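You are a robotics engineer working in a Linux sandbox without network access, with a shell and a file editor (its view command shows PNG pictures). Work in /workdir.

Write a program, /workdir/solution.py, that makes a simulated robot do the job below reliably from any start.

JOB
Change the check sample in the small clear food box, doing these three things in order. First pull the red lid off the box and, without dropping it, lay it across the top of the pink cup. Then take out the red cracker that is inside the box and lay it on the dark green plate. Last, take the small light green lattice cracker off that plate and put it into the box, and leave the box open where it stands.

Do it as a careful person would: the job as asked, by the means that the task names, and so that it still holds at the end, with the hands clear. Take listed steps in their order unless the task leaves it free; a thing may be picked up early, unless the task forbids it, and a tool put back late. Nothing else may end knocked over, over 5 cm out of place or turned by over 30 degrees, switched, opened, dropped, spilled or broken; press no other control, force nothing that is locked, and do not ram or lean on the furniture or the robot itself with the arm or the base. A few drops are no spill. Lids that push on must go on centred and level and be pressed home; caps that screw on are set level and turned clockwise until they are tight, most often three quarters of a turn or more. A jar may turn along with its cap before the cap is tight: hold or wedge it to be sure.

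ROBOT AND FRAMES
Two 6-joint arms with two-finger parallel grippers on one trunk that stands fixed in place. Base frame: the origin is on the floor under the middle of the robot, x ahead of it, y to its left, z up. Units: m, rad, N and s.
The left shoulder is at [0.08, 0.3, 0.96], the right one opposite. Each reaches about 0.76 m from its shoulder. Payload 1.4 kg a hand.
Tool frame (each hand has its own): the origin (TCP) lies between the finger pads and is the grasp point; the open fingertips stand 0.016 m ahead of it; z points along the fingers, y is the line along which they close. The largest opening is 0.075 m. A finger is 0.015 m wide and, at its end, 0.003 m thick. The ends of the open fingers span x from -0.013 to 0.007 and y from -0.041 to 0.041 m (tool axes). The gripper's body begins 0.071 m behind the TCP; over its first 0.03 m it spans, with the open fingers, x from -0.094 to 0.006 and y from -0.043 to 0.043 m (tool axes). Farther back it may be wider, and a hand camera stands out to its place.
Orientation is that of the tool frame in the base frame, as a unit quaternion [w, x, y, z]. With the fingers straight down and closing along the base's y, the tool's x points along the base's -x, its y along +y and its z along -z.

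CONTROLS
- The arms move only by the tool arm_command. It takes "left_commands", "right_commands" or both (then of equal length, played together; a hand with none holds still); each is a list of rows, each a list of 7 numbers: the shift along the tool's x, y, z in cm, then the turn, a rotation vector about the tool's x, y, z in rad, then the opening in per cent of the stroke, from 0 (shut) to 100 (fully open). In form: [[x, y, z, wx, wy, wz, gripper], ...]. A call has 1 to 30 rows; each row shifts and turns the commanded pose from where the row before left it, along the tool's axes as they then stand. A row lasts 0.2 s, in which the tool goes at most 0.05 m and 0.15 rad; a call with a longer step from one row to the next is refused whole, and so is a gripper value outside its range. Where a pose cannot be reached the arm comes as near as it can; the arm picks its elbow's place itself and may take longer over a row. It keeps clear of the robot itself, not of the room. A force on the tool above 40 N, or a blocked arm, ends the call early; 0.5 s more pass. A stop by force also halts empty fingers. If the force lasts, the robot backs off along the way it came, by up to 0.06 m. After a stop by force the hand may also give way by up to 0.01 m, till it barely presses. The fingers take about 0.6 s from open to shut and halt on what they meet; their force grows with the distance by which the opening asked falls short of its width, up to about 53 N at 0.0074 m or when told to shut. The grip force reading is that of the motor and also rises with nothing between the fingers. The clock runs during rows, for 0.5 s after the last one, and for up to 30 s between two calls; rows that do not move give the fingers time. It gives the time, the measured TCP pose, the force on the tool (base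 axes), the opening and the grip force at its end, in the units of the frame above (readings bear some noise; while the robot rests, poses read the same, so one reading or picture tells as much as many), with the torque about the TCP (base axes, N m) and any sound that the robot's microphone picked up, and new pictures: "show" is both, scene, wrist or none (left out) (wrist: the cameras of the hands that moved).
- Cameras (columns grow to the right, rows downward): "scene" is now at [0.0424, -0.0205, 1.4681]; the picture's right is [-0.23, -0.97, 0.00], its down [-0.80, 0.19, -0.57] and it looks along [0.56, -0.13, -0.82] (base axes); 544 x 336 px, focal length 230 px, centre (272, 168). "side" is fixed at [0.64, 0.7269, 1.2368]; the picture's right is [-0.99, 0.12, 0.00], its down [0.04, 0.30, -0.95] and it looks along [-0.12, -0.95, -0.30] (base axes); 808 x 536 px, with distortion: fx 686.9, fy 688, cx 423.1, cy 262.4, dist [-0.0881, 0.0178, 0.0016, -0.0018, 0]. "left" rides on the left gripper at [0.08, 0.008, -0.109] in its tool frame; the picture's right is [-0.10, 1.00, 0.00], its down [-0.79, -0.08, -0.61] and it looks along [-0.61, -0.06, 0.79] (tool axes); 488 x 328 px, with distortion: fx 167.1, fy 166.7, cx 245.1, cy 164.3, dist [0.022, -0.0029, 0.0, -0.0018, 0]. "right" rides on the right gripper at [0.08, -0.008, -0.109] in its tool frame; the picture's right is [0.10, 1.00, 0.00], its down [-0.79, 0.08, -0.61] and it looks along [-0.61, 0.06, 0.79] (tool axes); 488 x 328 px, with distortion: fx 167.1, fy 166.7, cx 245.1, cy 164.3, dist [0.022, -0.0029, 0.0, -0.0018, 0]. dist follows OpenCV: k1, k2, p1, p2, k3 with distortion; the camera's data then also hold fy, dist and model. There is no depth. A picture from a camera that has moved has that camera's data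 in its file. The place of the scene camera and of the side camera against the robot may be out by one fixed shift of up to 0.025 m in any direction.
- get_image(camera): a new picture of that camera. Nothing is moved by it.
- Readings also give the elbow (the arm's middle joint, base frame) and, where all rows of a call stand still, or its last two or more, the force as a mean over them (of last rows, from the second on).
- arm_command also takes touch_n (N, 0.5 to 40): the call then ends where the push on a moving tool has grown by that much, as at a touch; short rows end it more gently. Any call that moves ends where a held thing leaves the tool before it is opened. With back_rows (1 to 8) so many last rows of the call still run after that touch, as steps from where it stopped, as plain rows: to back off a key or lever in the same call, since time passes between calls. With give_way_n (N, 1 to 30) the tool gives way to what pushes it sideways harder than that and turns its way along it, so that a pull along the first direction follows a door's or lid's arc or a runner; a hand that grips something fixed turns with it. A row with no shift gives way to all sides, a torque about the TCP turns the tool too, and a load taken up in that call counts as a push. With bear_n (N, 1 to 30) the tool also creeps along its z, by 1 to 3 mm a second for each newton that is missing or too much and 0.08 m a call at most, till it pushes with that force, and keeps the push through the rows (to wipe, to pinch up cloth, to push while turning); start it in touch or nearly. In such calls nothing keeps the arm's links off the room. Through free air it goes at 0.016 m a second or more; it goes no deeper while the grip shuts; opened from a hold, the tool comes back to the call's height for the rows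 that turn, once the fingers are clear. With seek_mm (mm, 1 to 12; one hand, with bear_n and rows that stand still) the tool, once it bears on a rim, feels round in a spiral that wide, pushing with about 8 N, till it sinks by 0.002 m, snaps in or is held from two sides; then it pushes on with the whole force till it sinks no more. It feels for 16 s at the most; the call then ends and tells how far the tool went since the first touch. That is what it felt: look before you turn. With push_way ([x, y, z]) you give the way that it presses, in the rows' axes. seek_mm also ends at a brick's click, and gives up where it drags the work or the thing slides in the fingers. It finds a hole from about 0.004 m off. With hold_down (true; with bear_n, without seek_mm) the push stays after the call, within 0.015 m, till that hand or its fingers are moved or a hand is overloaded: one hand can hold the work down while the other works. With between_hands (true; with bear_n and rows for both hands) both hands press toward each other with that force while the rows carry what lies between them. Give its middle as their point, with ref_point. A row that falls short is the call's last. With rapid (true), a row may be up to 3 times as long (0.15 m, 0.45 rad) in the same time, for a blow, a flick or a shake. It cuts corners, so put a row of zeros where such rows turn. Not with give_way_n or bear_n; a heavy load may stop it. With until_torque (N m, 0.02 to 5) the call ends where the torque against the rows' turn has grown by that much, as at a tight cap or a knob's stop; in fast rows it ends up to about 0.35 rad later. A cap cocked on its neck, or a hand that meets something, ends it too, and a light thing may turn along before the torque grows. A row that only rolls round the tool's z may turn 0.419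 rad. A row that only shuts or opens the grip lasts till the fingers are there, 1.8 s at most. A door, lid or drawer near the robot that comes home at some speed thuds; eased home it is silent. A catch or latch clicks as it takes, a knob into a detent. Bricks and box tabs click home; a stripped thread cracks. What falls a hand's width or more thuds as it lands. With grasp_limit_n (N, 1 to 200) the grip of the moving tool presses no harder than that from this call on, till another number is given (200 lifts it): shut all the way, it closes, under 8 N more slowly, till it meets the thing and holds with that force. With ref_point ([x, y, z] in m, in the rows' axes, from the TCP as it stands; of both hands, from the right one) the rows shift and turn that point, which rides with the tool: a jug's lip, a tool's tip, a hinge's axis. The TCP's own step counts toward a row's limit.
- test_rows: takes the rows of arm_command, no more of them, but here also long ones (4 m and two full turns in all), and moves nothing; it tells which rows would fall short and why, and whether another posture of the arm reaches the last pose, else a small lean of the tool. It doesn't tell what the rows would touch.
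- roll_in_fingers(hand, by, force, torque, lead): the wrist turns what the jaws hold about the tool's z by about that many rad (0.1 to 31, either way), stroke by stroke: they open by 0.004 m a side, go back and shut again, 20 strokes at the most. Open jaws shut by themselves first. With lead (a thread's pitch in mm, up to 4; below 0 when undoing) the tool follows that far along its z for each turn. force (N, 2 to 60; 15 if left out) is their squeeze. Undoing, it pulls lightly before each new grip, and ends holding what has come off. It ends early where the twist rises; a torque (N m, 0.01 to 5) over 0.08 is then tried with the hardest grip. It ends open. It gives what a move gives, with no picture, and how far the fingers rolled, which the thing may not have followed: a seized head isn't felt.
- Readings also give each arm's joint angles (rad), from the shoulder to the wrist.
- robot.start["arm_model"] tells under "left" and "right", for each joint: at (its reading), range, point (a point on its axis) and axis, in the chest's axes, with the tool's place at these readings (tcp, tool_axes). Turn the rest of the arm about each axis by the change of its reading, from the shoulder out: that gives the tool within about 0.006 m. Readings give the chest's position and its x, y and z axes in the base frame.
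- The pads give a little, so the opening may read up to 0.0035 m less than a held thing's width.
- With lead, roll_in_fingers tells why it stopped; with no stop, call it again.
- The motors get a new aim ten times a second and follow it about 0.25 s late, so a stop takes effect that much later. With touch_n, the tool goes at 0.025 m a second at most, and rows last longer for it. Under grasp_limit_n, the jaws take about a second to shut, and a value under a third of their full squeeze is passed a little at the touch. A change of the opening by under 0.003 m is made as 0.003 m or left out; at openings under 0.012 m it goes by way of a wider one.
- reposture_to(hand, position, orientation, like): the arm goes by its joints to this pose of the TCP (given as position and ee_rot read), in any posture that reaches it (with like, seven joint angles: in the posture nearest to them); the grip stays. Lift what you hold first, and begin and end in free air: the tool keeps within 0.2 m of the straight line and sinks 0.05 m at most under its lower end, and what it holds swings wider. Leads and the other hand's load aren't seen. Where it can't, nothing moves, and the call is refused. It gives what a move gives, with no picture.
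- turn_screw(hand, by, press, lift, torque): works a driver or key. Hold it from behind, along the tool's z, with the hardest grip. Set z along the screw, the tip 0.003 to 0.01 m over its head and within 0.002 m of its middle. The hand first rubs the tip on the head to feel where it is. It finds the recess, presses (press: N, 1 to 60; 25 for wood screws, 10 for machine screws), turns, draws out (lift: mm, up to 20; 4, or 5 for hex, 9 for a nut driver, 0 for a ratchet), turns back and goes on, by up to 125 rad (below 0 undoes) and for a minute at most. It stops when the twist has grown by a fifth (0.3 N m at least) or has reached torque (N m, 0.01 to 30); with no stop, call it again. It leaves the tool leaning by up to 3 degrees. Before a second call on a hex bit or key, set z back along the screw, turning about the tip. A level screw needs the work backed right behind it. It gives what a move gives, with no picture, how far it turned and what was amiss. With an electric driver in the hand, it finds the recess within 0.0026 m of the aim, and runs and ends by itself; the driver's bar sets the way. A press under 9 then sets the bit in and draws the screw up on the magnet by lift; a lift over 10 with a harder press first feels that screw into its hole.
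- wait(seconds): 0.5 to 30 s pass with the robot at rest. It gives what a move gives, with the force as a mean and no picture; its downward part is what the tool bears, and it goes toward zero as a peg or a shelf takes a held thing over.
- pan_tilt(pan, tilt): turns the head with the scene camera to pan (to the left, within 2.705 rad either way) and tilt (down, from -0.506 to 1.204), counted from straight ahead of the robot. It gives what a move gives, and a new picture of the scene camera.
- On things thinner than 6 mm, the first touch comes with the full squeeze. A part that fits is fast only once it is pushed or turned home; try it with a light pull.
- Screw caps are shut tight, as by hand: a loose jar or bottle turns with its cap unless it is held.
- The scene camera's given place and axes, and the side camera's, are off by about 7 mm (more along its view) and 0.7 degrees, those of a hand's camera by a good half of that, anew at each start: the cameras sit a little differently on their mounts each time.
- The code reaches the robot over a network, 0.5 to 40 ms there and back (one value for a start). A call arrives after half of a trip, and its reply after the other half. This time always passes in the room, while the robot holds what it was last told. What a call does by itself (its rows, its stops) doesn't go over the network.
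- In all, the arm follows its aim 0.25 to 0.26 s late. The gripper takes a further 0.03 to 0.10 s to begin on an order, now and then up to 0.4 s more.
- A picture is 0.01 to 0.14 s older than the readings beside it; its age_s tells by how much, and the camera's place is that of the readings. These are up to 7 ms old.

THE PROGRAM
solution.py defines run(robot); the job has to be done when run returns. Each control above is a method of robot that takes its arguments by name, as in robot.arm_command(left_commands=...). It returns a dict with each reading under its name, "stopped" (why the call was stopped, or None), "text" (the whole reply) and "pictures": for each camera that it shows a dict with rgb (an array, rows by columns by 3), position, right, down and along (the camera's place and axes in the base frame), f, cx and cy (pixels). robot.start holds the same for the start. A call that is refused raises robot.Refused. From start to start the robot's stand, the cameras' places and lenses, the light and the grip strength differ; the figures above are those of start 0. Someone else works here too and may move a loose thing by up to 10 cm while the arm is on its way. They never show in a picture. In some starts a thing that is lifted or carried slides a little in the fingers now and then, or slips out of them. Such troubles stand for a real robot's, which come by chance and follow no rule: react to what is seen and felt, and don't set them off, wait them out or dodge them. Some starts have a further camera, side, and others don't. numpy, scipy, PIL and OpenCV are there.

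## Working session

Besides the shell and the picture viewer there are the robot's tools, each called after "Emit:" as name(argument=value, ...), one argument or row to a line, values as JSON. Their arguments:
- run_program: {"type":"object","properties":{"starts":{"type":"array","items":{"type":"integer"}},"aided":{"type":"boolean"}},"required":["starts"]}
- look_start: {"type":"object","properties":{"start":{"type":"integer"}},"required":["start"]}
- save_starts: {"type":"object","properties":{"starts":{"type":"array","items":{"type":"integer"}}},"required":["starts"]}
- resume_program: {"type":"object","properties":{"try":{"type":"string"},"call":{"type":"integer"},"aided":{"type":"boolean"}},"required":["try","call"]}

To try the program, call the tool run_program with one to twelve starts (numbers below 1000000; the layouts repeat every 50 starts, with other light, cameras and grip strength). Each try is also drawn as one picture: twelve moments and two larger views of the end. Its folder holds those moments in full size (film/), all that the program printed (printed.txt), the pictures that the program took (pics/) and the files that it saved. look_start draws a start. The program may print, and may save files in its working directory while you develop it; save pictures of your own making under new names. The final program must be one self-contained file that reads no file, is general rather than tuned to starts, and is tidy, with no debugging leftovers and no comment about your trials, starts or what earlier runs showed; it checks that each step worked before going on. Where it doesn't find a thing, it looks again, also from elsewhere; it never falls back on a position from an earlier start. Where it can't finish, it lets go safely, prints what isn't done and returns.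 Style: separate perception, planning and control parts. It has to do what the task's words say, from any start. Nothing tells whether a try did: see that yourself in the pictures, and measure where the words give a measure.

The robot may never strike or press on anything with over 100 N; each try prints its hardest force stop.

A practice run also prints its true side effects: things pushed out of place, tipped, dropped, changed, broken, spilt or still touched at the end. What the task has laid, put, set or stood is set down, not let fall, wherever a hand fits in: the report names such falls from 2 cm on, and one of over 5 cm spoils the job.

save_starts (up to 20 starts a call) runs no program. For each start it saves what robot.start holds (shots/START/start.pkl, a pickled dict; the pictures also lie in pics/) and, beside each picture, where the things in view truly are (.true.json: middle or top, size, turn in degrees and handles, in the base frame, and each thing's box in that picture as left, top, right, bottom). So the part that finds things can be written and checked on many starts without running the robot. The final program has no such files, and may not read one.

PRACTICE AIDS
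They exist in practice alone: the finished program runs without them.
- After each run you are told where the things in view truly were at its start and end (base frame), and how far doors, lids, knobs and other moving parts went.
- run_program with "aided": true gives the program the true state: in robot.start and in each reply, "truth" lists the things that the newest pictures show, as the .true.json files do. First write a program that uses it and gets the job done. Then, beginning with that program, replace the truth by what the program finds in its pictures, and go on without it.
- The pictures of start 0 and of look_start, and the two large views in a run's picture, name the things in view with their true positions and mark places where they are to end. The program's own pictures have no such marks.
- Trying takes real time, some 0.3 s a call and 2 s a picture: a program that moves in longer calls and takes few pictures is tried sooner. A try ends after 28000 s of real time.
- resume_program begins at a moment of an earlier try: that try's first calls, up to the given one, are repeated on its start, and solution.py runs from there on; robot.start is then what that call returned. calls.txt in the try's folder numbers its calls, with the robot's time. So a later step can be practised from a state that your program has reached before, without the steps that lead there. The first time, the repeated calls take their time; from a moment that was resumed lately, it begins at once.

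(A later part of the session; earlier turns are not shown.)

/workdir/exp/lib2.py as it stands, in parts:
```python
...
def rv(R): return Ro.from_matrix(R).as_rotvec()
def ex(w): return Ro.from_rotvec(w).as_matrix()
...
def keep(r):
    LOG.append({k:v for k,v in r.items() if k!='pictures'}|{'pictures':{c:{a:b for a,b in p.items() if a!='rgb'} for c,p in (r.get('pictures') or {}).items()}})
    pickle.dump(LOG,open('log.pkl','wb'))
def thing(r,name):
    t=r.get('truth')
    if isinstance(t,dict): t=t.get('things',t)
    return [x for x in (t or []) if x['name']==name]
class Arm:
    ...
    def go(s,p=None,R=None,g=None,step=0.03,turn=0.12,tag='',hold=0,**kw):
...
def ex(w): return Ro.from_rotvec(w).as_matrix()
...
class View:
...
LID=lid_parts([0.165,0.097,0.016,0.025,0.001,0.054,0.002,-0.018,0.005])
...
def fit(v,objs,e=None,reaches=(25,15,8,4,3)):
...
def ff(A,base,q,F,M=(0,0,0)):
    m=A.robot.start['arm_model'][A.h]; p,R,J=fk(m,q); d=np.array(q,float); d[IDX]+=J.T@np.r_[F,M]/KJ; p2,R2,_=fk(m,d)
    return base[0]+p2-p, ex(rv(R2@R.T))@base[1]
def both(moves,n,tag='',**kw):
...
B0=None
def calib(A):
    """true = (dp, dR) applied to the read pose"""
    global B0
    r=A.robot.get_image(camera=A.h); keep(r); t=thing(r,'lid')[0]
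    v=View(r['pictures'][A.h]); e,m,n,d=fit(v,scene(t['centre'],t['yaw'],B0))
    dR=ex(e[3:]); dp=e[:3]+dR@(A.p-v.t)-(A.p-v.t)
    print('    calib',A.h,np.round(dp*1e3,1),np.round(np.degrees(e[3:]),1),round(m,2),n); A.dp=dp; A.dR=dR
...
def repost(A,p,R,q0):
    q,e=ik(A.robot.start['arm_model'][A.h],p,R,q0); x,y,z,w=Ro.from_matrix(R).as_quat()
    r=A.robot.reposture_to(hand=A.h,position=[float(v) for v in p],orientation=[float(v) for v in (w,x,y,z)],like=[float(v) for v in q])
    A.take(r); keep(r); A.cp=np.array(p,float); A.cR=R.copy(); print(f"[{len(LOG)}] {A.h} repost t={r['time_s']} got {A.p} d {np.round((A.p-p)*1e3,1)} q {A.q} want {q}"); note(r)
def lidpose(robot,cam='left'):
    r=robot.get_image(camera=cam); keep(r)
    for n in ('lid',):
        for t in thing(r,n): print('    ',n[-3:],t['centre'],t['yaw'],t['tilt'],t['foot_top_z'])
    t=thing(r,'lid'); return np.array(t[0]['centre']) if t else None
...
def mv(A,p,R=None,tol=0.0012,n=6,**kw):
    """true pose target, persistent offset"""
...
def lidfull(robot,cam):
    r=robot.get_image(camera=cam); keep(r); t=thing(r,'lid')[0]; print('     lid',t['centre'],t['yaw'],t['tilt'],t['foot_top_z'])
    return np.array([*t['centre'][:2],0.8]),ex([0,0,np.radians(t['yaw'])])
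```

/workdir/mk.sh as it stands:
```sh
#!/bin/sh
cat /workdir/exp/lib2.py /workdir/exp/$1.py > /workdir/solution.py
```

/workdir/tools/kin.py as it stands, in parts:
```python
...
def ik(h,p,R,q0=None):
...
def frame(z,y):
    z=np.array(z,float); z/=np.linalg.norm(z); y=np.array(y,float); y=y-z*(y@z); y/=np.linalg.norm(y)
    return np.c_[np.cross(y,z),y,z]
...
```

Emit:
resume_program(
  try="runs/028_start6",
  call=34,
  aided=true,
)

```text
start 6: the program ran to its end; ended at 42 s after 26 calls; force stops 0; side effects: food box is still touched; food box/cap is still touched; picture: runs/029_start6/film.png
truly, at the start (base frame, m): food box middle [0.5, 0.03, 0.83], turned 0.0 degrees; cracker middle [0.5, 0.03, 0.812], turned -90.0 degrees; side plate middle [0.51, -0.18, 0.81], turned -90.0 degrees; cracker middle [0.51, -0.18, 0.814], turned -90.0 degrees; marker pen middle [0.63, -0.351, 0.808], turned -90.0 degrees; lid middle [0.5, 0.03, 0.859], turned 0.0 degrees; marker cap middle [0.682, -0.351, 0.809], turned -90.0 degrees; top right chest drawer middle [0.554, -0.194, 0.644], slid to 0.0 (shut 0.0, open 0.343); top left chest drawer middle [0.554, 0.194, 0.644], slid to 0.0 (shut 0.0, open 0.343); dial middle [0.71, -0.3, 0.848], turned to 0.0 degrees (shut 0.0, open 355.0); kitchen timer middle [0.71, -0.3, 0.817], turned -90.0 degrees; plastic cup middle [0.66, -0.05, 0.85], turned -90.0 degrees; tumbler middle [0.78, 0.33, 0.846], turned -90.0 degrees; dish cloth middle [0.582, 0.638, 0.801], its own corners [[0.478, 0.747, 0.801], [0.472, 0.54, 0.801], [0.681, 0.533, 0.801], [0.686, 0.74, 0.802]], 100% lying open
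truly, at the end (base frame, m): food box middle [0.514, 0.025, 0.869], turned 2.0 degrees; cracker middle [0.515, 0.026, 0.851], turned -88.0 degrees; side plate middle [0.51, -0.18, 0.81], turned -90.0 degrees; cracker middle [0.51, -0.18, 0.814], turned -90.0 degrees; lid middle [0.512, 0.025, 0.898], turned 2.0 degrees; plastic cup middle [0.66, -0.05, 0.85], turned -90.0 degrees; top left chest drawer middle [0.554, 0.194, 0.644], slid to 0.0 (shut 0.0, open 0.343); top right chest drawer middle [0.554, -0.194, 0.644], slid to 0.0 (shut 0.0, open 0.343); tumbler middle [0.78, 0.33, 0.846], turned -90.0 degrees; marker pen middle [0.63, -0.351, 0.808], turned -90.0 degrees; kitchen timer middle [0.71, -0.3, 0.817], turned -90.0 degrees; dial middle [0.71, -0.3, 0.848], turned to 0.0 degrees (shut 0.0, open 355.0); middle left chest drawer middle [0.554, 0.194, 0.419], slid to 0.0 (shut 0.0, open 0.343)
truly, parts that move: top right chest drawer slides from 0 (shut) to 343 (open) mm: 0 at the start, 0 to 0 on the way, 0 at the end; top left chest drawer slides from 0 (shut) to 343 (open) mm: 0 at the start, 0 to 0 on the way, 0 at the end; dial turns from 0 (shut) to 355 (open) degrees: 0 at the start, 0 to 0 on the way, 0 at the end; middle left chest drawer slides from 0 (shut) to 343 (open) mm: 0 at the start, 0 to 0 on the way, 0 at the end
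[9] right mv t=31.6 it 2 true [0.4383 0.0351 0.8215] err [-0.1 -1.1 -0.4] [-0.2  0.2 -0.3] off [3.  4.2 4.3] F [-2.6 -1.1  0.5] w 0.075 
     lid [0.501, 0.026, 0.86] 1.0 0 [0.851, 0.869]
     lid [0.501, 0.026, 0.86] 1.0 0 [0.851, 0.869]
[12] right  t=33.1 cmd [0.4343 0.0503 0.8413] got [0.4321 0.0449 0.8363] d(mm) [-2.2 -5.4 -5. ] rot [-1.7  0.5 -0.5] F [-2.6 -4.1  0.8] w 0.0696 gf 8.7 stop None
     lid [0.502, 0.027, 0.86] 2.0 0 [0.851, 0.869]
[14] right  t=34.2 cmd [0.4343 0.0503 0.8413] got [0.4321 0.045  0.8364] d(mm) [-2.2 -5.3 -4.9] rot [-1.8  0.3 -0.5] F [-2.5 -2.8  0.1] w 0.0688 gf 52.8 stop None
     lid [0.503, 0.027, 0.86] 2.0 1 [0.851, 0.869]
[16] left V=4 t=35.8 cmd [0.4864 0.0896 0.8765] got [0.4847 0.0906 0.8646] F [ 3.5  0.2 -4.6] w 0.0159 gf 53.9 stop None
[16] right V=4 t=35.8 cmd [0.419  0.0419 0.8011] got [0.4311 0.046  0.8328] F [-2.5 -2.9  7.2] w 0.0686 gf 52.0 stop None
     lid [0.502, 0.027, 0.86] 1.0 0 [0.851, 0.868]
[18] left V=8 t=37.3 cmd [0.489  0.0895 0.8892] got [0.4849 0.0902 0.8654] F [ 0.2  0.6 -5.7] w 0.0158 gf 54.3 stop None
[18] right V=8 t=37.3 cmd [0.4087 0.0357 0.7791] got [0.4307 0.046  0.8314] F [-1.5 -2.3  9.7] w 0.0684 gf 51.5 stop None
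     lid [0.503, 0.027, 0.86] 1.0 0 [0.851, 0.868]
[20] left V=12 t=38.8 cmd [0.4913 0.0894 0.9019] got [0.4852 0.0906 0.8664] F [  0.5   0.2 -10.5] w 0.0159 gf 54.2 stop None
[20] right V=12 t=38.8 cmd [0.3972 0.0287 0.7581] got [0.4299 0.0463 0.83  ] F [-2.2 -3.2 14.3] w 0.0682 gf 49.5 stop None
     lid [0.503, 0.027, 0.86] 1.0 1 [0.851, 0.869]
[22] left V=15 t=40.3 cmd [0.4926 0.0894 0.9115] got [0.485  0.0906 0.8672] F [  1.5   0.6 -13.3] w 0.0159 gf 53.9 stop None
[22] right V=15 t=40.3 cmd [0.388  0.0228 0.7431] got [0.429  0.0467 0.8286] F [-2.  -2.2 17.8] w 0.0678 gf 47.5 stop None
     lid [0.502, 0.026, 0.86] 1.0 1 [0.85, 0.87]
[24] left V=18 t=41.6 cmd [0.4938 0.0894 0.921 ] got [0.4939 0.0901 0.9014] F [ 0.1 -0.3 -0.2] w 0.0159 gf 54.4 stop stopped in row 3 (right hand): the held thing left the tool; the commanded pose is now the measured one
[24] right V=18 t=41.6 cmd [0.3783 0.0165 0.7286] got [0.428  0.0505 0.8315] F [0.3 1.6 1. ] w 0.0 gf 43.3 stop stopped in row 3 (right hand): the held thing left the tool; the commanded pose is now the measured one
   ! stopped in row 3 (right hand): the held thing left the tool; the commanded pose is now the measured one
     lid [0.512, 0.025, 0.898] 2.0 4 [0.883, 0.913]
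     lid [0.512, 0.025, 0.898] 2.0 4 [0.883, 0.913]
```

```bash
cd /workdir && for r in runs/00[5-9]* runs/01[0-9]* runs/02[0-2]*; do echo "== $r $(wc -l < $r/printed.txt)"; grep -E "right" $r/printed.txt | grep -E "gf (1|2|3|4|5)[0-9]\.|gf [3-9]\." | cut -c1-170 | head -3; done 2>/dev/null | cut -c1-190
```

```text
== runs/005_start0 69
== runs/006_start6 10
== runs/007_start6 28
== runs/008_start6 34
[1] right  t=17.7 cmd [0.3498 0.0613 0.9063] got [0.3496 0.0591 0.8939] d(mm) [ -0.2  -2.2 -12.4] rot [-1.1  0.7  0. ] F [-0.1 -0.6 -2. ] w 0.0 gf 37.7 stop None
[2] right  t=19.0 cmd [0.44  0.015 0.9  ] got [0.4372 0.0116 0.8959] d(mm) [-2.8 -3.4 -4.1] rot [-0.7  0.3 -0.3] F [-4.3 -4.4 -0.9] w 0.0 gf 37.7 stop None
[3] right fix t=19.7 cmd [0.4428 0.0184 0.9041] got [0.4403 0.0155 0.8994] d(mm) [-2.5 -2.9 -4.7] rot [-0.6  0.4 -0.1] F [-3.8 -4.6 -0.7] w 0.0 gf 38.5 stop None
== runs/009_start6 16
== runs/010_start6 24
[12] right  t=21.1 cmd [0.4327 0.0306 0.8261] got [0.4348 0.031  0.8281] d(mm) [2.1 0.4 2. ] rot [ 0.2 -0.2 -0. ] F [-0.7  0.2  0.9] w 0.0 gf 39.7 stop None
== runs/011_start6 60
[27] right  t=30.8 cmd [ 0.3  -0.15  0.93] got [ 0.2998 -0.1508  0.9307] d(mm) [-0.2 -0.8  0.7] rot [-0.1  0.6  0.2] F [2.2 1.8 1.8] w 0.0 gf 41.1 stop None
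[28] right  t=32.5 cmd [ 0.35  -0.009  0.9  ] got [ 0.3486 -0.0119  0.9   ] d(mm) [-1.4 -2.9  0. ] rot [-0.2  0.4  0. ] F [-1.4 -5.5  2.3] w 0.0 gf 41.0 stop None
[29] right  t=33.4 cmd [ 0.375 -0.009  0.868] got [ 0.3726 -0.0104  0.8695] d(mm) [-2.4 -1.4  1.5] rot [-0.3  0.1 -0.2] F [-3.5 -2.8  2.5] w 0.0 gf 41.4 stop None
== runs/012_start6 15
[1] right  t=23.5 cmd [0.4328 0.0313 0.8282] got [0.4333 0.0315 0.8271] d(mm) [ 0.5  0.2 -1.1] rot [-0.4  0.1  0.1] F [-2.7 -1.3  2.2] w 0.0659 gf 3.8 stop None
[3] right  t=24.9 cmd [0.4328 0.0313 0.8282] got [0.4334 0.0315 0.8271] d(mm) [ 0.6  0.2 -1.1] rot [-0.4  0.1  0.1] F [-1.2 -2.5  0.3] w 0.0659 gf 3.8 stop None
[5] right  t=26.2 cmd [0.4328 0.0313 0.8282] got [0.4335 0.0315 0.8271] d(mm) [ 0.7  0.2 -1.1] rot [-0.4  0.1  0.1] F [-1.8 -1.7  2.4] w 0.0655 gf 9.0 stop None
== runs/013_start6 59
[6] left  t=34.6 cmd [0.4943 0.0884 0.8622] got [0.4965 0.0911 0.8777] d(mm) [ 2.2  2.7 15.5] rot [-3.8 -2.9 -1.5] F [-0.2  0.  -0.9] w 0.0165 gf 58.0 stop stopped in row
== runs/014_start6 62
[16] right  t=24.5 cmd [0.4552 0.0277 0.8132] got [0.4473 0.0332 0.8196] d(mm) [-7.9  5.5  6.4] rot [0.7 8.8 0.7] F [-2.4 -1.6  1.6] w 0.0686 gf 3.8 stop None
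[18] right  t=25.8 cmd [0.4552 0.0277 0.8132] got [0.4481 0.034  0.8194] d(mm) [-7.1  6.3  6.2] rot [0.7 8.6 1. ] F [-0.8  0.1  1. ] w 0.063 gf 11.5 stop None
== runs/015_start6 27
[12] right  t=26.4 cmd [0.44   0.0339 0.824 ] got [0.441  0.0336 0.8245] d(mm) [ 1.  -0.3  0.5] rot [-0.4 -0.  -0.2] F [-2.4 -1.5  2.1] w 0.0 gf 7.7 stop None
[14] right  t=27.8 cmd [0.44   0.0339 0.824 ] got [0.4411 0.0336 0.8245] d(mm) [ 1.1 -0.3  0.5] rot [-0.3 -0.  -0.2] F [-1.8 -2.   2.2] w 0.0 gf 7.2 stop None
[16] right  t=29.1 cmd [0.44   0.0339 0.824 ] got [0.4411 0.0336 0.8245] d(mm) [ 1.1 -0.3  0.5] rot [-0.3 -0.1 -0.1] F [-1.2 -1.5  2. ] w 0.0 gf 7.6 stop None
== runs/016_start0 8
== runs/017_start6 28
[14] right  t=35.1 cmd [0.4408 0.0343 0.827 ] got [0.4417 0.0339 0.8244] d(mm) [ 0.9 -0.4 -2.6] rot [-0.6  0.4  0.2] F [-1.1 -0.2  1.8] w 0.0 gf 42.7 stop None
== runs/018_start6 36
[25] right  t=24.4 cmd [0.4294 0.0298 0.8289] got [0.4293 0.0297 0.8328] d(mm) [-0.1 -0.1  3.9] rot [ 0.3 -0.3 -0.4] F [-0.9 -0.4  1.3] w 0.0696 gf 10.7 stop None
[27] right  t=25.7 cmd [0.4294 0.0298 0.8289] got [0.4294 0.0297 0.8325] d(mm) [ 0.  -0.1  3.6] rot [ 0.1 -0.2 -0.1] F [-1.  -0.2  1. ] w 0.0 gf 39.6 stop None
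== runs/019_start6 49
[25] right  t=26.0 cmd [0.424  0.0216 0.8138] got [0.4246 0.0249 0.822 ] d(mm) [0.6 3.3 8.2] rot [ 1.5 -1.1 -0.5] F [-3.8 -1.   2.6] w 0.0641 gf 10.6 stop None
[27] right  t=27.1 cmd [0.424  0.0216 0.8138] got [0.4247 0.0247 0.822 ] d(mm) [0.7 3.1 8.2] rot [ 1.5 -1.1 -0.7] F [-2.4 -1.3  2.7] w 0.0617 gf 9.7 stop None
[31] right  t=30.2 cmd [0.4246 0.0251 0.823 ] got [0.4244 0.0253 0.8228] d(mm) [-0.2  0.2 -0.2] rot [0. 0. 0.] F [0.  0.5 2.3] w 0.0 gf 44.0 stop None
== runs/020_start6 33
[7] right  t=27.4 cmd [0.4232 0.027  0.8223] got [0.4226 0.0279 0.8249] d(mm) [-0.6  0.9  2.6] rot [ 0.3 -0.4 -0.6] F [-1.6 -1.2  1.1] w 0.0655 gf 12.7 stop None
[8] right  t=29.1 cmd [0.4232 0.027  0.8223] got [0.4229 0.0277 0.825 ] d(mm) [-0.3  0.7  2.7] rot [ 0.5 -0.4 -0.6] F [-2.6 -1.4  0.8] w 0.0649 gf 22.0 stop None
[9] right  t=30.2 cmd [0.4232 0.027  0.8223] got [0.4232 0.0277 0.825 ] d(mm) [-0.   0.7  2.7] rot [ 0.5 -0.4 -0.6] F [-1.9 -2.   0.7] w 0.0645 gf 54.8 stop None
== runs/021_start6 42
[14] right V=0 t=40.5 cmd [0.4136 0.0167 0.7972] got [0.4239 0.0254 0.8235] F [-2.3 -1.1  3. ] w 0.0643 gf 53.3 stop None
[16] right V=4 t=42.0 cmd [0.4027 0.0037 0.7706] got [0.4229 0.0253 0.8216] F [0.6 0.6 7.2] w 0.0642 gf 53.1 stop None
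[18] right V=8 t=43.5 cmd [ 0.3905 -0.0112  0.7456] got [0.4223 0.0247 0.8187] F [-1.2 -1.  12. ] w 0.0639 gf 51.3 stop None
== runs/022_start6 16
[1] right V=6 t=40.5 cmd [0.4169 0.0056 0.7851] got [0.424  0.024  0.8221] F [-7.5 -4.4  8.7] w 0.064 gf 51.3 stop None
[3] right V=12 t=41.2 cmd [ 0.4124 -0.0102  0.7605] got [0.4241 0.0237 0.8218] F [-8.1 -2.4  9.5] w 0.064 gf 51.5 stop None
[5] left V=15 t=43.2 cmd [0.4343 0.0871 0.8997] got [0.4952 0.0969 0.8863] F [-1.5  0.7  0.7] w 0.0159 gf 57.2 stop stopped in row 5 (right hand): the held thing left the
```

```bash
cd /workdir && sed -n 44,52p runs/029_start6/calls.txt; cat > exp/e26.py <<'EOF'
def run(robot):
    L=Arm(robot,'left'); Rr=Arm(robot,'right'); L.g=0; Rr.g=0
    bl=(L.cp.copy(),L.cR.copy()); br=(Rr.cp.copy(),Rr.cR.copy()); ql=L.q.copy(); qr=Rr.q.copy()
    u=np.array([0.25,0.5,1]); aL=0.009*L.R[:,2]; aR=0.014*Rr.R[:,2]-0.017*Rr.R[:,1]
    print(aL,aR,ql,qr)
    for V in (4,8,12,15,18,21,24,27,30,33):
        FL=u*V; FR=-u*V-[0,0,2]
        r=both([(L,*ff(L,bl,ql,FL,np.cross(aL,FL)),0),(Rr,*ff(Rr,br,qr,FR,np.cross(aR,FR)),0)],5,tag=f'V={V}'); lidpose(robot)
        if r['stopped'] or L.p[2]>0.89: break
    lidpose(robot,'side')
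EOF
./mk.sh e26
```

```text
44 31.6 s get_image
45 31.6 s get_image
46 33.1 s arm_command
47 33.1 s get_image
48 34.2 s arm_command
49 34.2 s get_image
50 35.8 s arm_command
51 35.8 s get_image
52 37.3 s arm_command
```

Emit:
resume_program(
  try="runs/029_start6",
  call=49,
  aided=true,
)

```text
start 6: the program ran to its end; ended at 41 s after 9 calls; force stops 0; side effects: food box was pushed out of place; food box/cap is still touched; picture: runs/030_start6/film.png
truly, at the start (base frame, m): food box middle [0.5, 0.03, 0.83], turned 0.0 degrees; cracker middle [0.5, 0.03, 0.812], turned -90.0 degrees; side plate middle [0.51, -0.18, 0.81], turned -90.0 degrees; cracker middle [0.51, -0.18, 0.814], turned -90.0 degrees; marker pen middle [0.63, -0.351, 0.808], turned -90.0 degrees; lid middle [0.5, 0.03, 0.859], turned 0.0 degrees; marker cap middle [0.682, -0.351, 0.809], turned -90.0 degrees; top right chest drawer middle [0.554, -0.194, 0.644], slid to 0.0 (shut 0.0, open 0.343); top left chest drawer middle [0.554, 0.194, 0.644], slid to 0.0 (shut 0.0, open 0.343); dial middle [0.71, -0.3, 0.848], turned to 0.0 degrees (shut 0.0, open 355.0); kitchen timer middle [0.71, -0.3, 0.817], turned -90.0 degrees; plastic cup middle [0.66, -0.05, 0.85], turned -90.0 degrees; tumbler middle [0.78, 0.33, 0.846], turned -90.0 degrees; dish cloth middle [0.582, 0.638, 0.801], its own corners [[0.478, 0.747, 0.801], [0.472, 0.54, 0.801], [0.681, 0.533, 0.801], [0.686, 0.74, 0.802]], 100% lying open
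truly, at the end (base frame, m): food box middle [0.533, 0.046, 0.863], turned 7.0 degrees; cracker middle [0.535, 0.046, 0.845], turned -82.0 degrees; side plate middle [0.51, -0.18, 0.81], turned -90.0 degrees; cracker middle [0.51, -0.18, 0.814], turned -90.0 degrees; lid middle [0.532, 0.046, 0.892], turned 7.0 degrees; plastic cup middle [0.66, -0.05, 0.85], turned -90.0 degrees; top left chest drawer middle [0.554, 0.194, 0.644], slid to 0.0 (shut 0.0, open 0.343); top right chest drawer middle [0.554, -0.194, 0.644], slid to 0.0 (shut 0.0, open 0.343); tumbler middle [0.78, 0.33, 0.846], turned -90.0 degrees; marker pen middle [0.63, -0.351, 0.808], turned -90.0 degrees; kitchen timer middle [0.71, -0.3, 0.817], turned -90.0 degrees; middle left chest drawer middle [0.554, 0.194, 0.419], slid to 0.0 (shut 0.0, open 0.343); dial middle [0.71, -0.3, 0.848], turned to 0.0 degrees (shut 0.0, open 355.0)
truly, parts that move: top right chest drawer slides from 0 (shut) to 343 (open) mm: 0 at the start, 0 to 0 on the way, 0 at the end; top left chest drawer slides from 0 (shut) to 343 (open) mm: 0 at the start, 0 to 0 on the way, 0 at the end; dial turns from 0 (shut) to 355 (open) degrees: 0 at the start, 0 to 0 on the way, 0 at the end; middle left chest drawer slides from 0 (shut) to 343 (open) mm: 0 at the start, 0 to 0 on the way, 0 at the end
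[ 0.0004 -0.009  -0.0001] [ 0.016   0.0125 -0.0086] [ 0.089  1.094  0.     1.728 -1.176  0.138  1.588] [ 1.051  0.911  0.     1.475  0.536  2.403 -1.815]
[1] left V=4 t=36.0 cmd [0.4927 0.0954 0.8776] got [0.486  0.0929 0.8643] F [-1.3 -0.2 -2.9] w 0.0159 gf 53.2 stop None
[1] right V=4 t=36.0 cmd [0.4156 0.0258 0.7966] got [0.4307 0.0451 0.8322] F [-3.1 -6.2  6.5] w 0.0686 gf 51.8 stop None
     lid [0.502, 0.027, 0.86] 1.0 0 [0.851, 0.868]
[3] left V=8 t=37.5 cmd [0.5003 0.1008 0.8915] got [0.4869 0.0935 0.8646] F [-3.2 -2.4 -3.9] w 0.0159 gf 54.1 stop None
[3] right V=8 t=37.5 cmd [0.4016 0.0072 0.7716] got [0.4298 0.045  0.8303] F [0.9 5.4 9.2] w 0.0683 gf 50.0 stop None
     lid [0.503, 0.027, 0.859] 1.0 0 [0.851, 0.868]
[5] left V=12 t=39.0 cmd [0.5072 0.1064 0.9055] got [0.4877 0.0939 0.8655] F [-2.5 -3.7 -9. ] w 0.0158 gf 54.5 stop None
[5] right V=12 t=39.0 cmd [ 0.3858 -0.013   0.7494] got [0.4284 0.0453 0.8283] F [ 0.9  1.9 12.8] w 0.0678 gf 48.0 stop None
     lid [0.503, 0.027, 0.859] 2.0 0 [0.851, 0.868]
[7] left V=15 t=40.9 cmd [0.5121 0.1107 0.9162] got [0.5093 0.1093 0.8941] F [ 0.1 -0.5 -1.1] w 0.0159 gf 53.9 stop stopped in row 4 (right hand): the held thing left the tool; the commanded pose is now the measured one
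[7] right V=15 t=40.9 cmd [ 0.373  -0.029   0.7347] got [0.4312 0.0567 0.831 ] F [0.  2.5 0.8] w 0.0 gf 44.0 stop stopped in row 4 (right hand): the held thing left the tool; the commanded pose is now the measured one
   ! stopped in row 4 (right hand): the held thing left the tool; the commanded pose is now the measured one
     lid [0.532, 0.046, 0.892] 7.0 3 [0.878, 0.906]
     lid [0.532, 0.046, 0.892] 7.0 3 [0.878, 0.906]
```

```bash
cd /workdir && cat > exp/e27.py <<'EOF'
def run(robot):
    L=Arm(robot,'left'); Rr=Arm(robot,'right'); L.g=0; Rr.g=0
    L.go(g=30,hold=1); L.go(g=0,hold=4,grasp_limit_n=8)
    bl=(L.cp.copy(),L.cR.copy()); br=(Rr.cp.copy(),Rr.cR.copy()); ql=L.q.copy(); qr=np.array(L.r['right_joint angles'])
    u=np.array([0,1.,0])
    for V in (2,4,6,8,10,12,14,16,18,20):
        FL=u*V; FR=-u*V-[0,0,3]
        r=both([(L,*ff(L,bl,ql,FL),0),(Rr,*ff(Rr,br,qr,FR,np.cross([0,0,.03],FR)),0)],3,tag=f'V={V}'); lidpose(robot)
        if r['stopped'] or L.w<0.01: break
EOF
./mk.sh e27
```

```text
(no output)
```

Emit:
resume_program(
  try="runs/029_start6",
  call=49,
  aided=true,
)

```text
start 6: the program ran to its end; ended at 45 s after 14 calls; force stops 0; side effects: food box was pushed out of place; food box/cap is still touched; picture: runs/031_start6/film.png
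truly, at the start (base frame, m): food box middle [0.5, 0.03, 0.83], turned 0.0 degrees; cracker middle [0.5, 0.03, 0.812], turned -90.0 degrees; side plate middle [0.51, -0.18, 0.81], turned -90.0 degrees; cracker middle [0.51, -0.18, 0.814], turned -90.0 degrees; marker pen middle [0.63, -0.351, 0.808], turned -90.0 degrees; lid middle [0.5, 0.03, 0.859], turned 0.0 degrees; marker cap middle [0.682, -0.351, 0.809], turned -90.0 degrees; top right chest drawer middle [0.554, -0.194, 0.644], slid to 0.0 (shut 0.0, open 0.343); top left chest drawer middle [0.554, 0.194, 0.644], slid to 0.0 (shut 0.0, open 0.343); dial middle [0.71, -0.3, 0.848], turned to 0.0 degrees (shut 0.0, open 355.0); kitchen timer middle [0.71, -0.3, 0.817], turned -90.0 degrees; plastic cup middle [0.66, -0.05, 0.85], turned -90.0 degrees; tumbler middle [0.78, 0.33, 0.846], turned -90.0 degrees; dish cloth middle [0.582, 0.638, 0.801], its own corners [[0.478, 0.747, 0.801], [0.472, 0.54, 0.801], [0.681, 0.533, 0.801], [0.686, 0.74, 0.802]], 100% lying open
truly, at the end (base frame, m): food box middle [0.543, 0.066, 0.832], turned 51.0 degrees; cracker middle [0.541, 0.069, 0.814], turned -36.0 degrees; side plate middle [0.51, -0.18, 0.81], turned -90.0 degrees; cracker middle [0.51, -0.18, 0.814], turned -90.0 degrees; lid middle [0.542, 0.067, 0.861], turned 51.0 degrees; plastic cup middle [0.66, -0.05, 0.85], turned -90.0 degrees; top left chest drawer middle [0.554, 0.194, 0.644], slid to 0.0 (shut 0.0, open 0.343); top right chest drawer middle [0.554, -0.194, 0.644], slid to 0.0 (shut 0.0, open 0.343); tumbler middle [0.78, 0.33, 0.846], turned -90.0 degrees; marker pen middle [0.63, -0.351, 0.808], turned -90.0 degrees; kitchen timer middle [0.71, -0.3, 0.817], turned -90.0 degrees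; dial middle [0.71, -0.3, 0.848], turned to 0.0 degrees (shut 0.0, open 355.0); marker cap middle [0.682, -0.351, 0.809], turned -90.0 degrees
truly, parts that move: top right chest drawer slides from 0 (shut) to 343 (open) mm: 0 at the start, 0 to 0 on the way, 0 at the end; top left chest drawer slides from 0 (shut) to 343 (open) mm: 0 at the start, 0 to 0 on the way, 0 at the end; dial turns from 0 (shut) to 355 (open) degrees: 0 at the start, 0 to 0 on the way, 0 at the end; middle left chest drawer slides from 0 (shut) to 343 (open) mm: 0 at the start, 0 to 0 on the way, 0 at the end
[1] left  t=35.4 cmd [0.4847 0.0904 0.8638] got [0.4847 0.0904 0.8639] d(mm) [0.  0.  0.1] rot [-0.   0.2  0. ] F [-0.3  0.   1.5] w 0.0229 gf 0.1 stop None
[2] left  t=37.3 cmd [0.4847 0.0904 0.8638] got [0.4846 0.0905 0.8637] d(mm) [-0.1  0.1 -0.1] rot [-0.   0.2  0.1] F [1.6 1.1 2. ] w 0.0165 gf 6.8 stop None
[3] left V=2 t=38.4 cmd [0.4856 0.0952 0.8637] got [0.4854 0.0924 0.8637] F [ 1.1 -0.2  1.1] w 0.0166 gf 6.9 stop None
[3] right V=2 t=38.4 cmd [0.427  0.0326 0.8175] got [0.4324 0.0445 0.8346] F [-1.4 -1.   3.9] w 0.0688 gf 53.5 stop None
     lid [0.503, 0.027, 0.86] 2.0 0 [0.851, 0.869]
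[5] left V=4 t=39.5 cmd [0.4864 0.1    0.8636] got [0.4856 0.0934 0.8633] F [-0.8 -1.2  1.8] w 0.0166 gf 7.3 stop None
[5] right V=4 t=39.5 cmd [0.4279 0.0236 0.8163] got [0.4327 0.0441 0.8341] F [-1.2  3.6  2.5] w 0.0688 gf 52.9 stop None
     lid [0.503, 0.027, 0.859] 2.0 0 [0.851, 0.868]
[7] left V=6 t=40.6 cmd [0.4872 0.1047 0.8635] got [0.4857 0.0939 0.8631] F [-2.5 -3.6  1.9] w 0.0166 gf 6.5 stop None
[7] right V=6 t=40.6 cmd [0.4287 0.0146 0.8152] got [0.4325 0.0435 0.8338] F [-1.8  5.5  2.9] w 0.0688 gf 52.6 stop None
     lid [0.503, 0.027, 0.859] 2.0 0 [0.851, 0.868]
[9] left V=8 t=41.7 cmd [0.4879 0.1095 0.8634] got [0.4861 0.0943 0.863 ] F [ 1.8 -6.4  0.3] w 0.0166 gf 6.6 stop None
[9] right V=8 t=41.7 cmd [0.4293 0.0057 0.8143] got [0.4325 0.0423 0.8334] F [-0.1  6.4  2.6] w 0.0686 gf 52.8 stop None
     lid [0.503, 0.027, 0.859] 2.0 0 [0.851, 0.868]
[11] left V=10 t=42.9 cmd [0.4885 0.1143 0.8633] got [0.4863 0.0951 0.8628] F [ 2.  -7.6 -0.3] w 0.0166 gf 6.6 stop None
[11] right V=10 t=42.9 cmd [ 0.4299 -0.0031  0.8135] got [0.4324 0.0415 0.8328] F [-2.4  2.3  4.1] w 0.0686 gf 52.1 stop None
     lid [0.503, 0.027, 0.86] 2.0 0 [0.851, 0.868]
[13] left V=12 t=45.1 cmd [0.4892 0.1191 0.8632] got [0.4902 0.1169 0.8626] F [ 0.6 -0.4  0. ] w 0.0164 gf 6.3 stop stopped in row 3 (right hand): the held thing left the tool; the commanded pose is now the measured one
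[13] right V=12 t=45.1 cmd [ 0.4303 -0.0118  0.813 ] got [0.4377 0.0095 0.8283] F [ 1.2 -0.1  0.2] w 0.0 gf 43.7 stop stopped in row 3 (right hand): the held thing left the tool; the commanded pose is now the measured one
   ! stopped in row 3 (right hand): the held thing left the tool; the commanded pose is now the measured one
     lid [0.542, 0.067, 0.861] 51.0 3 [0.85, 0.872]
```

```bash
cd /workdir && cat > /tmp/ik1.py <<'EOF'
import sys; sys.path.insert(0,'tools')
from kin import *
np.set_printoptions(precision=2,suppress=True,linewidth=200)
def aim(yaw,tilt):
    a=np.radians(yaw); t=np.radians(tilt); return np.array([np.cos(a)*np.cos(t),np.sin(a)*np.cos(t),-np.sin(t)]),np.array([-np.sin(a),np.cos(a),0])
for b in [(0.5,0.03),(0.45,0.03),(0.5,0.08),(0.45,0.08),(0.45,0.13),(0.4,0.08)]:
  for sh,dy,yaw in ((0,0,0),(-0.045,0,0),(-0.045,0,-12),(0,0,-12)):
      s=''
      for t in (20,30,43):
        z,y=aim(yaw,t); R=frame(z,-y); p=np.array([b[0]+sh-0.04,b[1]+dy,0.815])-0.016*z
        q,e,m=ik('right',p,R,[1,.8,0,1.6,1.2,2.6,-1.5])
        s+=f' | {q[[3,4,5,6]]} {e:.3f}'
      print(b,sh,yaw,s)
EOF
python3 /tmp/ik1.py
```

```text
(0.5, 0.03) 0 0  | [ 1.72 -0.01  2.64 -2.06] 0.059 | [ 1.73  0.1   2.49 -2.06] 0.050 | [ 1.69  0.29  2.3  -2.06] 0.043
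(0.5, 0.03) -0.045 0  | [ 1.89 -0.12  2.67 -2.06] 0.044 | [ 1.91 -0.    2.51 -2.06] 0.035 | [ 1.87  0.19  2.31 -2.06] 0.028
(0.5, 0.03) -0.045 -12  | [ 1.82 -0.09  2.74 -2.06] 0.008 | [ 1.83  0.05  2.57 -2.03] 0.000 | [ 1.77  0.3   2.35 -1.97] 0.000
(0.5, 0.03) 0 -12  | [ 1.64  0.02  2.71 -2.06] 0.023 | [ 1.67  0.12  2.54 -2.06] 0.013 | [ 1.65  0.3   2.33 -2.06] 0.004
(0.45, 0.03) 0 0  | [ 1.91 -0.13  2.67 -2.06] 0.042 | [ 1.93 -0.01  2.52 -2.06] 0.033 | [ 1.89  0.18  2.31 -2.06] 0.026
(0.45, 0.03) -0.045 0  | [ 2.05 -0.22  2.7  -2.06] 0.025 | [ 2.07 -0.1   2.54 -2.06] 0.016 | [ 2.05  0.1   2.32 -2.06] 0.009
(0.45, 0.03) -0.045 -12  | [ 1.89  0.03  2.78 -1.89] 0.000 | [ 1.87  0.22  2.6  -1.82] 0.000 | [ 1.84  0.38  2.38 -1.82] 0.000
(0.45, 0.03) 0 -12  | [ 1.83 -0.1   2.74 -2.06] 0.006 | [ 1.84  0.06  2.57 -2.01] 0.000 | [ 1.78  0.31  2.35 -1.96] 0.000
(0.5, 0.08) 0 0  | [ 1.49  0.12  2.65 -2.06] 0.051 | [ 1.5   0.22  2.5  -2.06] 0.042 | [ 1.46  0.4   2.3  -2.06] 0.034
(0.5, 0.08) -0.045 0  | [ 1.66  0.01  2.68 -2.06] 0.037 | [ 1.69  0.12  2.52 -2.06] 0.027 | [ 1.65  0.3   2.31 -2.06] 0.019
(0.5, 0.08) -0.045 -12  | [ 1.58  0.04  2.75 -2.06] 0.000 | [ 1.54  0.29  2.59 -1.95] 0.000 | [ 1.48  0.5   2.36 -1.9 ] 0.000
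(0.5, 0.08) 0 -12  | [ 1.39  0.16  2.72 -2.06] 0.014 | [ 1.43  0.24  2.56 -2.06] 0.004 | [ 1.37  0.47  2.34 -2.02] 0.000
(0.45, 0.08) 0 0  | [ 1.68  0.    2.68 -2.06] 0.035 | [ 1.71  0.11  2.53 -2.06] 0.025 | [ 1.67  0.29  2.32 -2.06] 0.018
(0.45, 0.08) -0.045 0  | [ 1.83 -0.09  2.71 -2.06] 0.019 | [ 1.86  0.02  2.55 -2.06] 0.009 | [ 1.83  0.21  2.33 -2.06] 0.001
(0.45, 0.08) -0.045 -12  | [ 1.58  0.31  2.78 -1.79] 0.000 | [ 1.57  0.44  2.61 -1.75] 0.000 | [ 1.55  0.57  2.38 -1.76] 0.000
(0.45, 0.08) 0 -12  | [ 1.59  0.06  2.75 -2.04] 0.000 | [ 1.55  0.3   2.59 -1.93] 0.000 | [ 1.49  0.5   2.37 -1.89] 0.000
(0.45, 0.13) 0 0  | [ 1.41  0.16  2.69 -2.06] 0.029 | [ 1.44  0.25  2.53 -2.06] 0.019 | [ 1.41  0.42  2.32 -2.06] 0.010
(0.45, 0.13) -0.045 0  | [ 1.57  0.06  2.72 -2.06] 0.014 | [ 1.6   0.15  2.56 -2.06] 0.004 | [ 1.55  0.38  2.34 -2.02] 0.000
(0.45, 0.13) -0.045 -12  | [ 1.2   0.6   2.79 -1.71] 0.000 | [ 1.2   0.69  2.61 -1.69] 0.000 | [ 1.19  0.79  2.39 -1.71] 0.000
(0.45, 0.13) 0 -12  | [ 1.22  0.36  2.77 -1.95] 0.000 | [ 1.17  0.56  2.6  -1.86] 0.000 | [ 1.11  0.74  2.37 -1.83] 0.000
(0.4, 0.08) 0 0  | [ 1.84 -0.1   2.72 -2.06] 0.017 | [ 1.87  0.01  2.55 -2.06] 0.007 | [ 1.84  0.2   2.33 -2.06] 0.000
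(0.4, 0.08) -0.045 0  | [ 1.95 -0.18  2.75 -2.06] 0.000 | [ 1.92  0.08  2.59 -1.95] 0.000 | [ 1.87  0.3   2.36 -1.91] 0.000
(0.4, 0.08) -0.045 -12  | [ 1.51  0.66  2.79 -1.46] 0.000 | [ 1.56  0.65  2.62 -1.53] 0.000 | [ 1.58  0.67  2.39 -1.6 ] 0.000
(0.4, 0.08) 0 -12  | [ 1.58  0.34  2.79 -1.76] 0.000 | [ 1.57  0.46  2.61 -1.73] 0.000 | [ 1.56  0.58  2.38 -1.74] 0.000
```

```bash
cd /workdir && cat >> exp/lib2.py <<'EOF'
def lidrel(A,guess=None,cam=None):
    """lid pose in the arm's read frame from its wrist camera"""
    r=A.robot.get_image(camera=A.h); keep(r); t=thing(r,'lid')[0]; v=View(r['pictures'][A.h])
    c=np.array(t['centre']); Y=ex([0,0,np.radians(t['yaw'])])
    e0=np.r_[A.dp-A.dR@(A.p-v.t)+(A.p-v.t),rv(A.dR)]
    e,m,n,d=fit(v,[('red',[P@Y.T+c for P in LID])],e0,reaches=(12,6,4,3))
    dR=ex(e[3:]); P=v.t+e[:3]+dR@(A.p-v.t); R=dR@A.R
    tips=[Y.T@(P+R@np.array([0.0065,s*A.w/2,0.016])-c)+[0,0,0.0595] for s in (-1,1)]
    z=Y.T@R[:,2]
    print('     lid',t['centre'],t['yaw'],t['tilt'],'tips',np.round(tips[0]*1e3,1),np.round(tips[1]*1e3,1),'yaw %.1f tilt %.1f'%(np.degrees(np.arctan2(z[1],z[0])),-np.degrees(np.arcsin(z[2]))),'res %.2f n %d'%(m,n))
    return tips,Y
EOF
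cat > exp/e28.py <<'EOF'
def run(robot):
    global B0
    L=Arm(robot,'left'); Rr=Arm(robot,'right')
    b=np.array(thing(robot.start,'lid')[0]['centre']); B0=b[:2].copy(); b[2]=0.8
    z=aim(-66,1)[0]; S=frame(z,(0,0,-1)); P=b+[-0.02,0.04,0.0595]-0.014*z
    L.go(b+[-0.05,0.2,0.12],frame(aim(-66,45)[0],(0,0,-1)),g=60)
    L.go(P-0.09*z+[0,0,0.03],S); calib(L)
    O=frame(aim(-21,40)[0],-aim(-21,40)[1])
    Rr.go([0.38,-0.25,0.97])
    repost(Rr,b+[-0.12,0.04,0.13],O,[1,.9,0,1.5,.6,2.4,-1.7]); calib(Rr)
    mv(L,P-0.03*z,S); lidpose(robot,'right')
    mv(L,P+0.003*z,S,step=0.005); lidpose(robot);lidpose(robot,'right')
    L.go(g=0,hold=3,grasp_limit_n=10); lidpose(robot)
    L.go(g=0,hold=3,grasp_limit_n=200); c,Y=lidfull(robot,'right')
    T=ex([0,0,np.radians(-20)])@Y.T
    mv(L,b+[-0.02,0,0.003]+T@(L.p+L.dp-c),T@L.dR@L.R,turn=0.05); lidpose(robot,'right'); print(L.q)
    lidrel(Rr); lidpose(robot,'side')
EOF
./mk.sh e28
```

```text
(no output)
```

Emit:
run_program(
  starts=[6],
  aided=true,
)

```text
start 6: the program ran to its end; ended at 27 s after 33 calls; force stops 0; side effects: food box is still touched; food box/cap is still touched; picture: runs/032_start6/film.png
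truly, at the start (base frame, m): food box middle [0.5, 0.03, 0.83], turned 0.0 degrees; cracker middle [0.5, 0.03, 0.812], turned -90.0 degrees; side plate middle [0.51, -0.18, 0.81], turned -90.0 degrees; cracker middle [0.51, -0.18, 0.814], turned -90.0 degrees; marker pen middle [0.63, -0.351, 0.808], turned -90.0 degrees; lid middle [0.5, 0.03, 0.859], turned 0.0 degrees; marker cap middle [0.682, -0.351, 0.809], turned -90.0 degrees; top right chest drawer middle [0.554, -0.194, 0.644], slid to 0.0 (shut 0.0, open 0.343); top left chest drawer middle [0.554, 0.194, 0.644], slid to 0.0 (shut 0.0, open 0.343); dial middle [0.71, -0.3, 0.848], turned to 0.0 degrees (shut 0.0, open 355.0); kitchen timer middle [0.71, -0.3, 0.817], turned -90.0 degrees; plastic cup middle [0.66, -0.05, 0.85], turned -90.0 degrees; tumbler middle [0.78, 0.33, 0.846], turned -90.0 degrees; dish cloth middle [0.582, 0.638, 0.801], its own corners [[0.478, 0.747, 0.801], [0.472, 0.54, 0.801], [0.681, 0.533, 0.801], [0.686, 0.74, 0.802]], 100% lying open
truly, at the end (base frame, m): food box middle [0.485, 0.029, 0.838], turned -20.0 degrees; cracker middle [0.485, 0.027, 0.82], turned -110.0 degrees; side plate middle [0.51, -0.18, 0.81], turned -90.0 degrees; cracker middle [0.51, -0.18, 0.814], turned -90.0 degrees; lid middle [0.484, 0.03, 0.867], turned -20.0 degrees; plastic cup middle [0.66, -0.05, 0.85], turned -90.0 degrees; top left chest drawer middle [0.554, 0.194, 0.644], slid to 0.0 (shut 0.0, open 0.343); top right chest drawer middle [0.554, -0.194, 0.644], slid to 0.0 (shut 0.0, open 0.343); tumbler middle [0.78, 0.33, 0.846], turned -90.0 degrees; dial middle [0.71, -0.3, 0.848], turned to 0.0 degrees (shut 0.0, open 355.0); kitchen timer middle [0.71, -0.3, 0.817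], turned -90.0 degrees
truly, parts that move: top right chest drawer slides from 0 (shut) to 343 (open) mm: 0 at the start, 0 to 0 on the way, 0 at the end; top left chest drawer slides from 0 (shut) to 343 (open) mm: 0 at the start, 0 to 0 on the way, 0 at the end; dial turns from 0 (shut) to 355 (open) degrees: 0 at the start, 0 to 0 on the way, 0 at the end
[1] left  t=2.1 cmd [0.45 0.23 0.92] got [0.4501 0.2302 0.9161] d(mm) [ 0.1  0.2 -3.9] rot [ 0.3  0.8 -0.6] F [7.5 1.3 0.2] w 0.045 gf 0.0 stop None
[2] left  t=4.1 cmd [0.4377 0.165  0.8913] got [0.4402 0.166  0.8948] d(mm) [2.5 1.  3.5] rot [-0.2 -0.4  0.7] F [-1.1  0.3  3.4] w 0.045 gf 0.0 stop None
    calib left [-9.8  7.2 -0.1] [ 2.5 -3.1  1.6] 0.29 103
[4] right  t=5.4 cmd [ 0.38 -0.25  0.97] got [ 0.3788 -0.2513  0.964 ] d(mm) [-1.2 -1.3 -6. ] rot [-0.   0.9 -0.1] F [ 0.2 -1.4 -1.9] w 0.075 gf 0.1 stop None
[5] right repost t=6.8 got [0.3778 0.0727 0.9345] d [-2.2  2.7  4.5] q [ 1.187  0.81   0.     1.239  1.047  2.436 -1.606] want [ 1.1817  0.8239  0.      1.2359  1.0545  2.4432 -1.6061]
    calib right [  5.2  -8.3 -14.9] [-1.9  2.8  0.3] 0.11 237
[13] left mv t=12.3 it 5 true [0.4622 0.1102 0.8582] err [ 0.1  0.  -2.1] [ 0.3  0.3 -0.1] off [ 3.7 -0.5  6.5] F [-1.6 -0.1 -2.9] w 0.045 
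     lid [0.5, 0.03, 0.859] 0.0 0 [0.851, 0.868]
[21] left mv t=18.7 it 5 true [0.4762 0.0794 0.8618] err [ 0.7 -0.6  2.1] [ 0.3 -0.7 -0.1] off [ 1.5 -0.6  5.7] F [ 2.   0.3 -1.1] w 0.045 
     lid [0.505, 0.011, 0.859] 1.0 0 [0.851, 0.868]
     lid [0.505, 0.011, 0.859] 1.0 0 [0.851, 0.868]
[24] left  t=22.0 cmd [0.4875 0.0716 0.8676] got [0.4861 0.0726 0.8639] d(mm) [-1.4  1.  -3.7] rot [-0.2  0.5  0. ] F [1.9 0.4 0.1] w 0.0163 gf 7.1 stop None
     lid [0.505, 0.009, 0.86] 1.0 0 [0.851, 0.868]
[26] left  t=23.3 cmd [0.4875 0.0716 0.8676] got [0.486  0.0725 0.864 ] d(mm) [-1.5  0.9 -3.6] rot [-0.3  0.6 -0. ] F [-0.1  0.4 -0.2] w 0.0156 gf 56.8 stop None
     lid [0.505, 0.009, 0.86] 1.0 0 [0.851, 0.869]
[30] left mv t=26.9 it 2 true [0.4787 0.1056 0.8677] err [ 0.2 -0.7  0.8] [ 0.3 -0.  -0.2] off [ 1.4  2.9 -1.4] F [-2.  -0.8  1.1] w 0.0155 
     lid [0.484, 0.03, 0.867] -20.0 2 [0.855, 0.879]
[ 0.073  1.199  0.     1.627 -1.529  0.098  1.881]
     lid [0.484, 0.03, 0.867] -20.0 2 tips [-89.   33.5 106.1] [-89.3 -41.4 107.4] yaw -1.1 tilt 43.5 res 0.15 n 110
     lid [0.484, 0.03, 0.867] -20.0 2 [0.855, 0.879]
```

```bash
cd /workdir && cat >> exp/lib2.py <<'EOF'
def tipto(A,want,yaw,tilt,it=2,**kw):
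    """servo the middle of the tips' upper corners to want (box frame)"""
    for k in range(it):
        tips,Y=lidrel(A); z,y=aim(yaw,tilt); R=Y@frame(z,-y)
        m=(tips[0]+tips[1])/2; Rt=A.dR@A.R; c=np.array([0.0065,0,0.016])
        mv(A,A.p+A.dp+Y@(np.array(want)-m)+Rt@c-R@c,R,**kw)
EOF
cat > exp/e29.py <<'EOF'
def run(robot):
    L=Arm(robot,'left'); Rr=Arm(robot,'right'); L.g=0
    Rr.dp=np.array([5.2,-8.3,-14.9])*1e-3; Rr.dR=ex(np.radians([-1.9,2.8,.3]))
    L.go(L.cp+[0,0,0.02])
    tipto(Rr,[-0.105,0,0.05],0,40,it=1)
    tipto(Rr,[-0.075,0,0.004],0,40,it=2,step=0.01)
    tips,Y=lidrel(Rr); lidpose(robot,'side')
    for k in range(10):
        Rr.go(Rr.cp+Y@[0.005,0,0],step=0.005); lidrel(Rr)
    lidpose(robot,'side'); lidpose(robot)
EOF
./mk.sh e29
```

```text
(no output)
```

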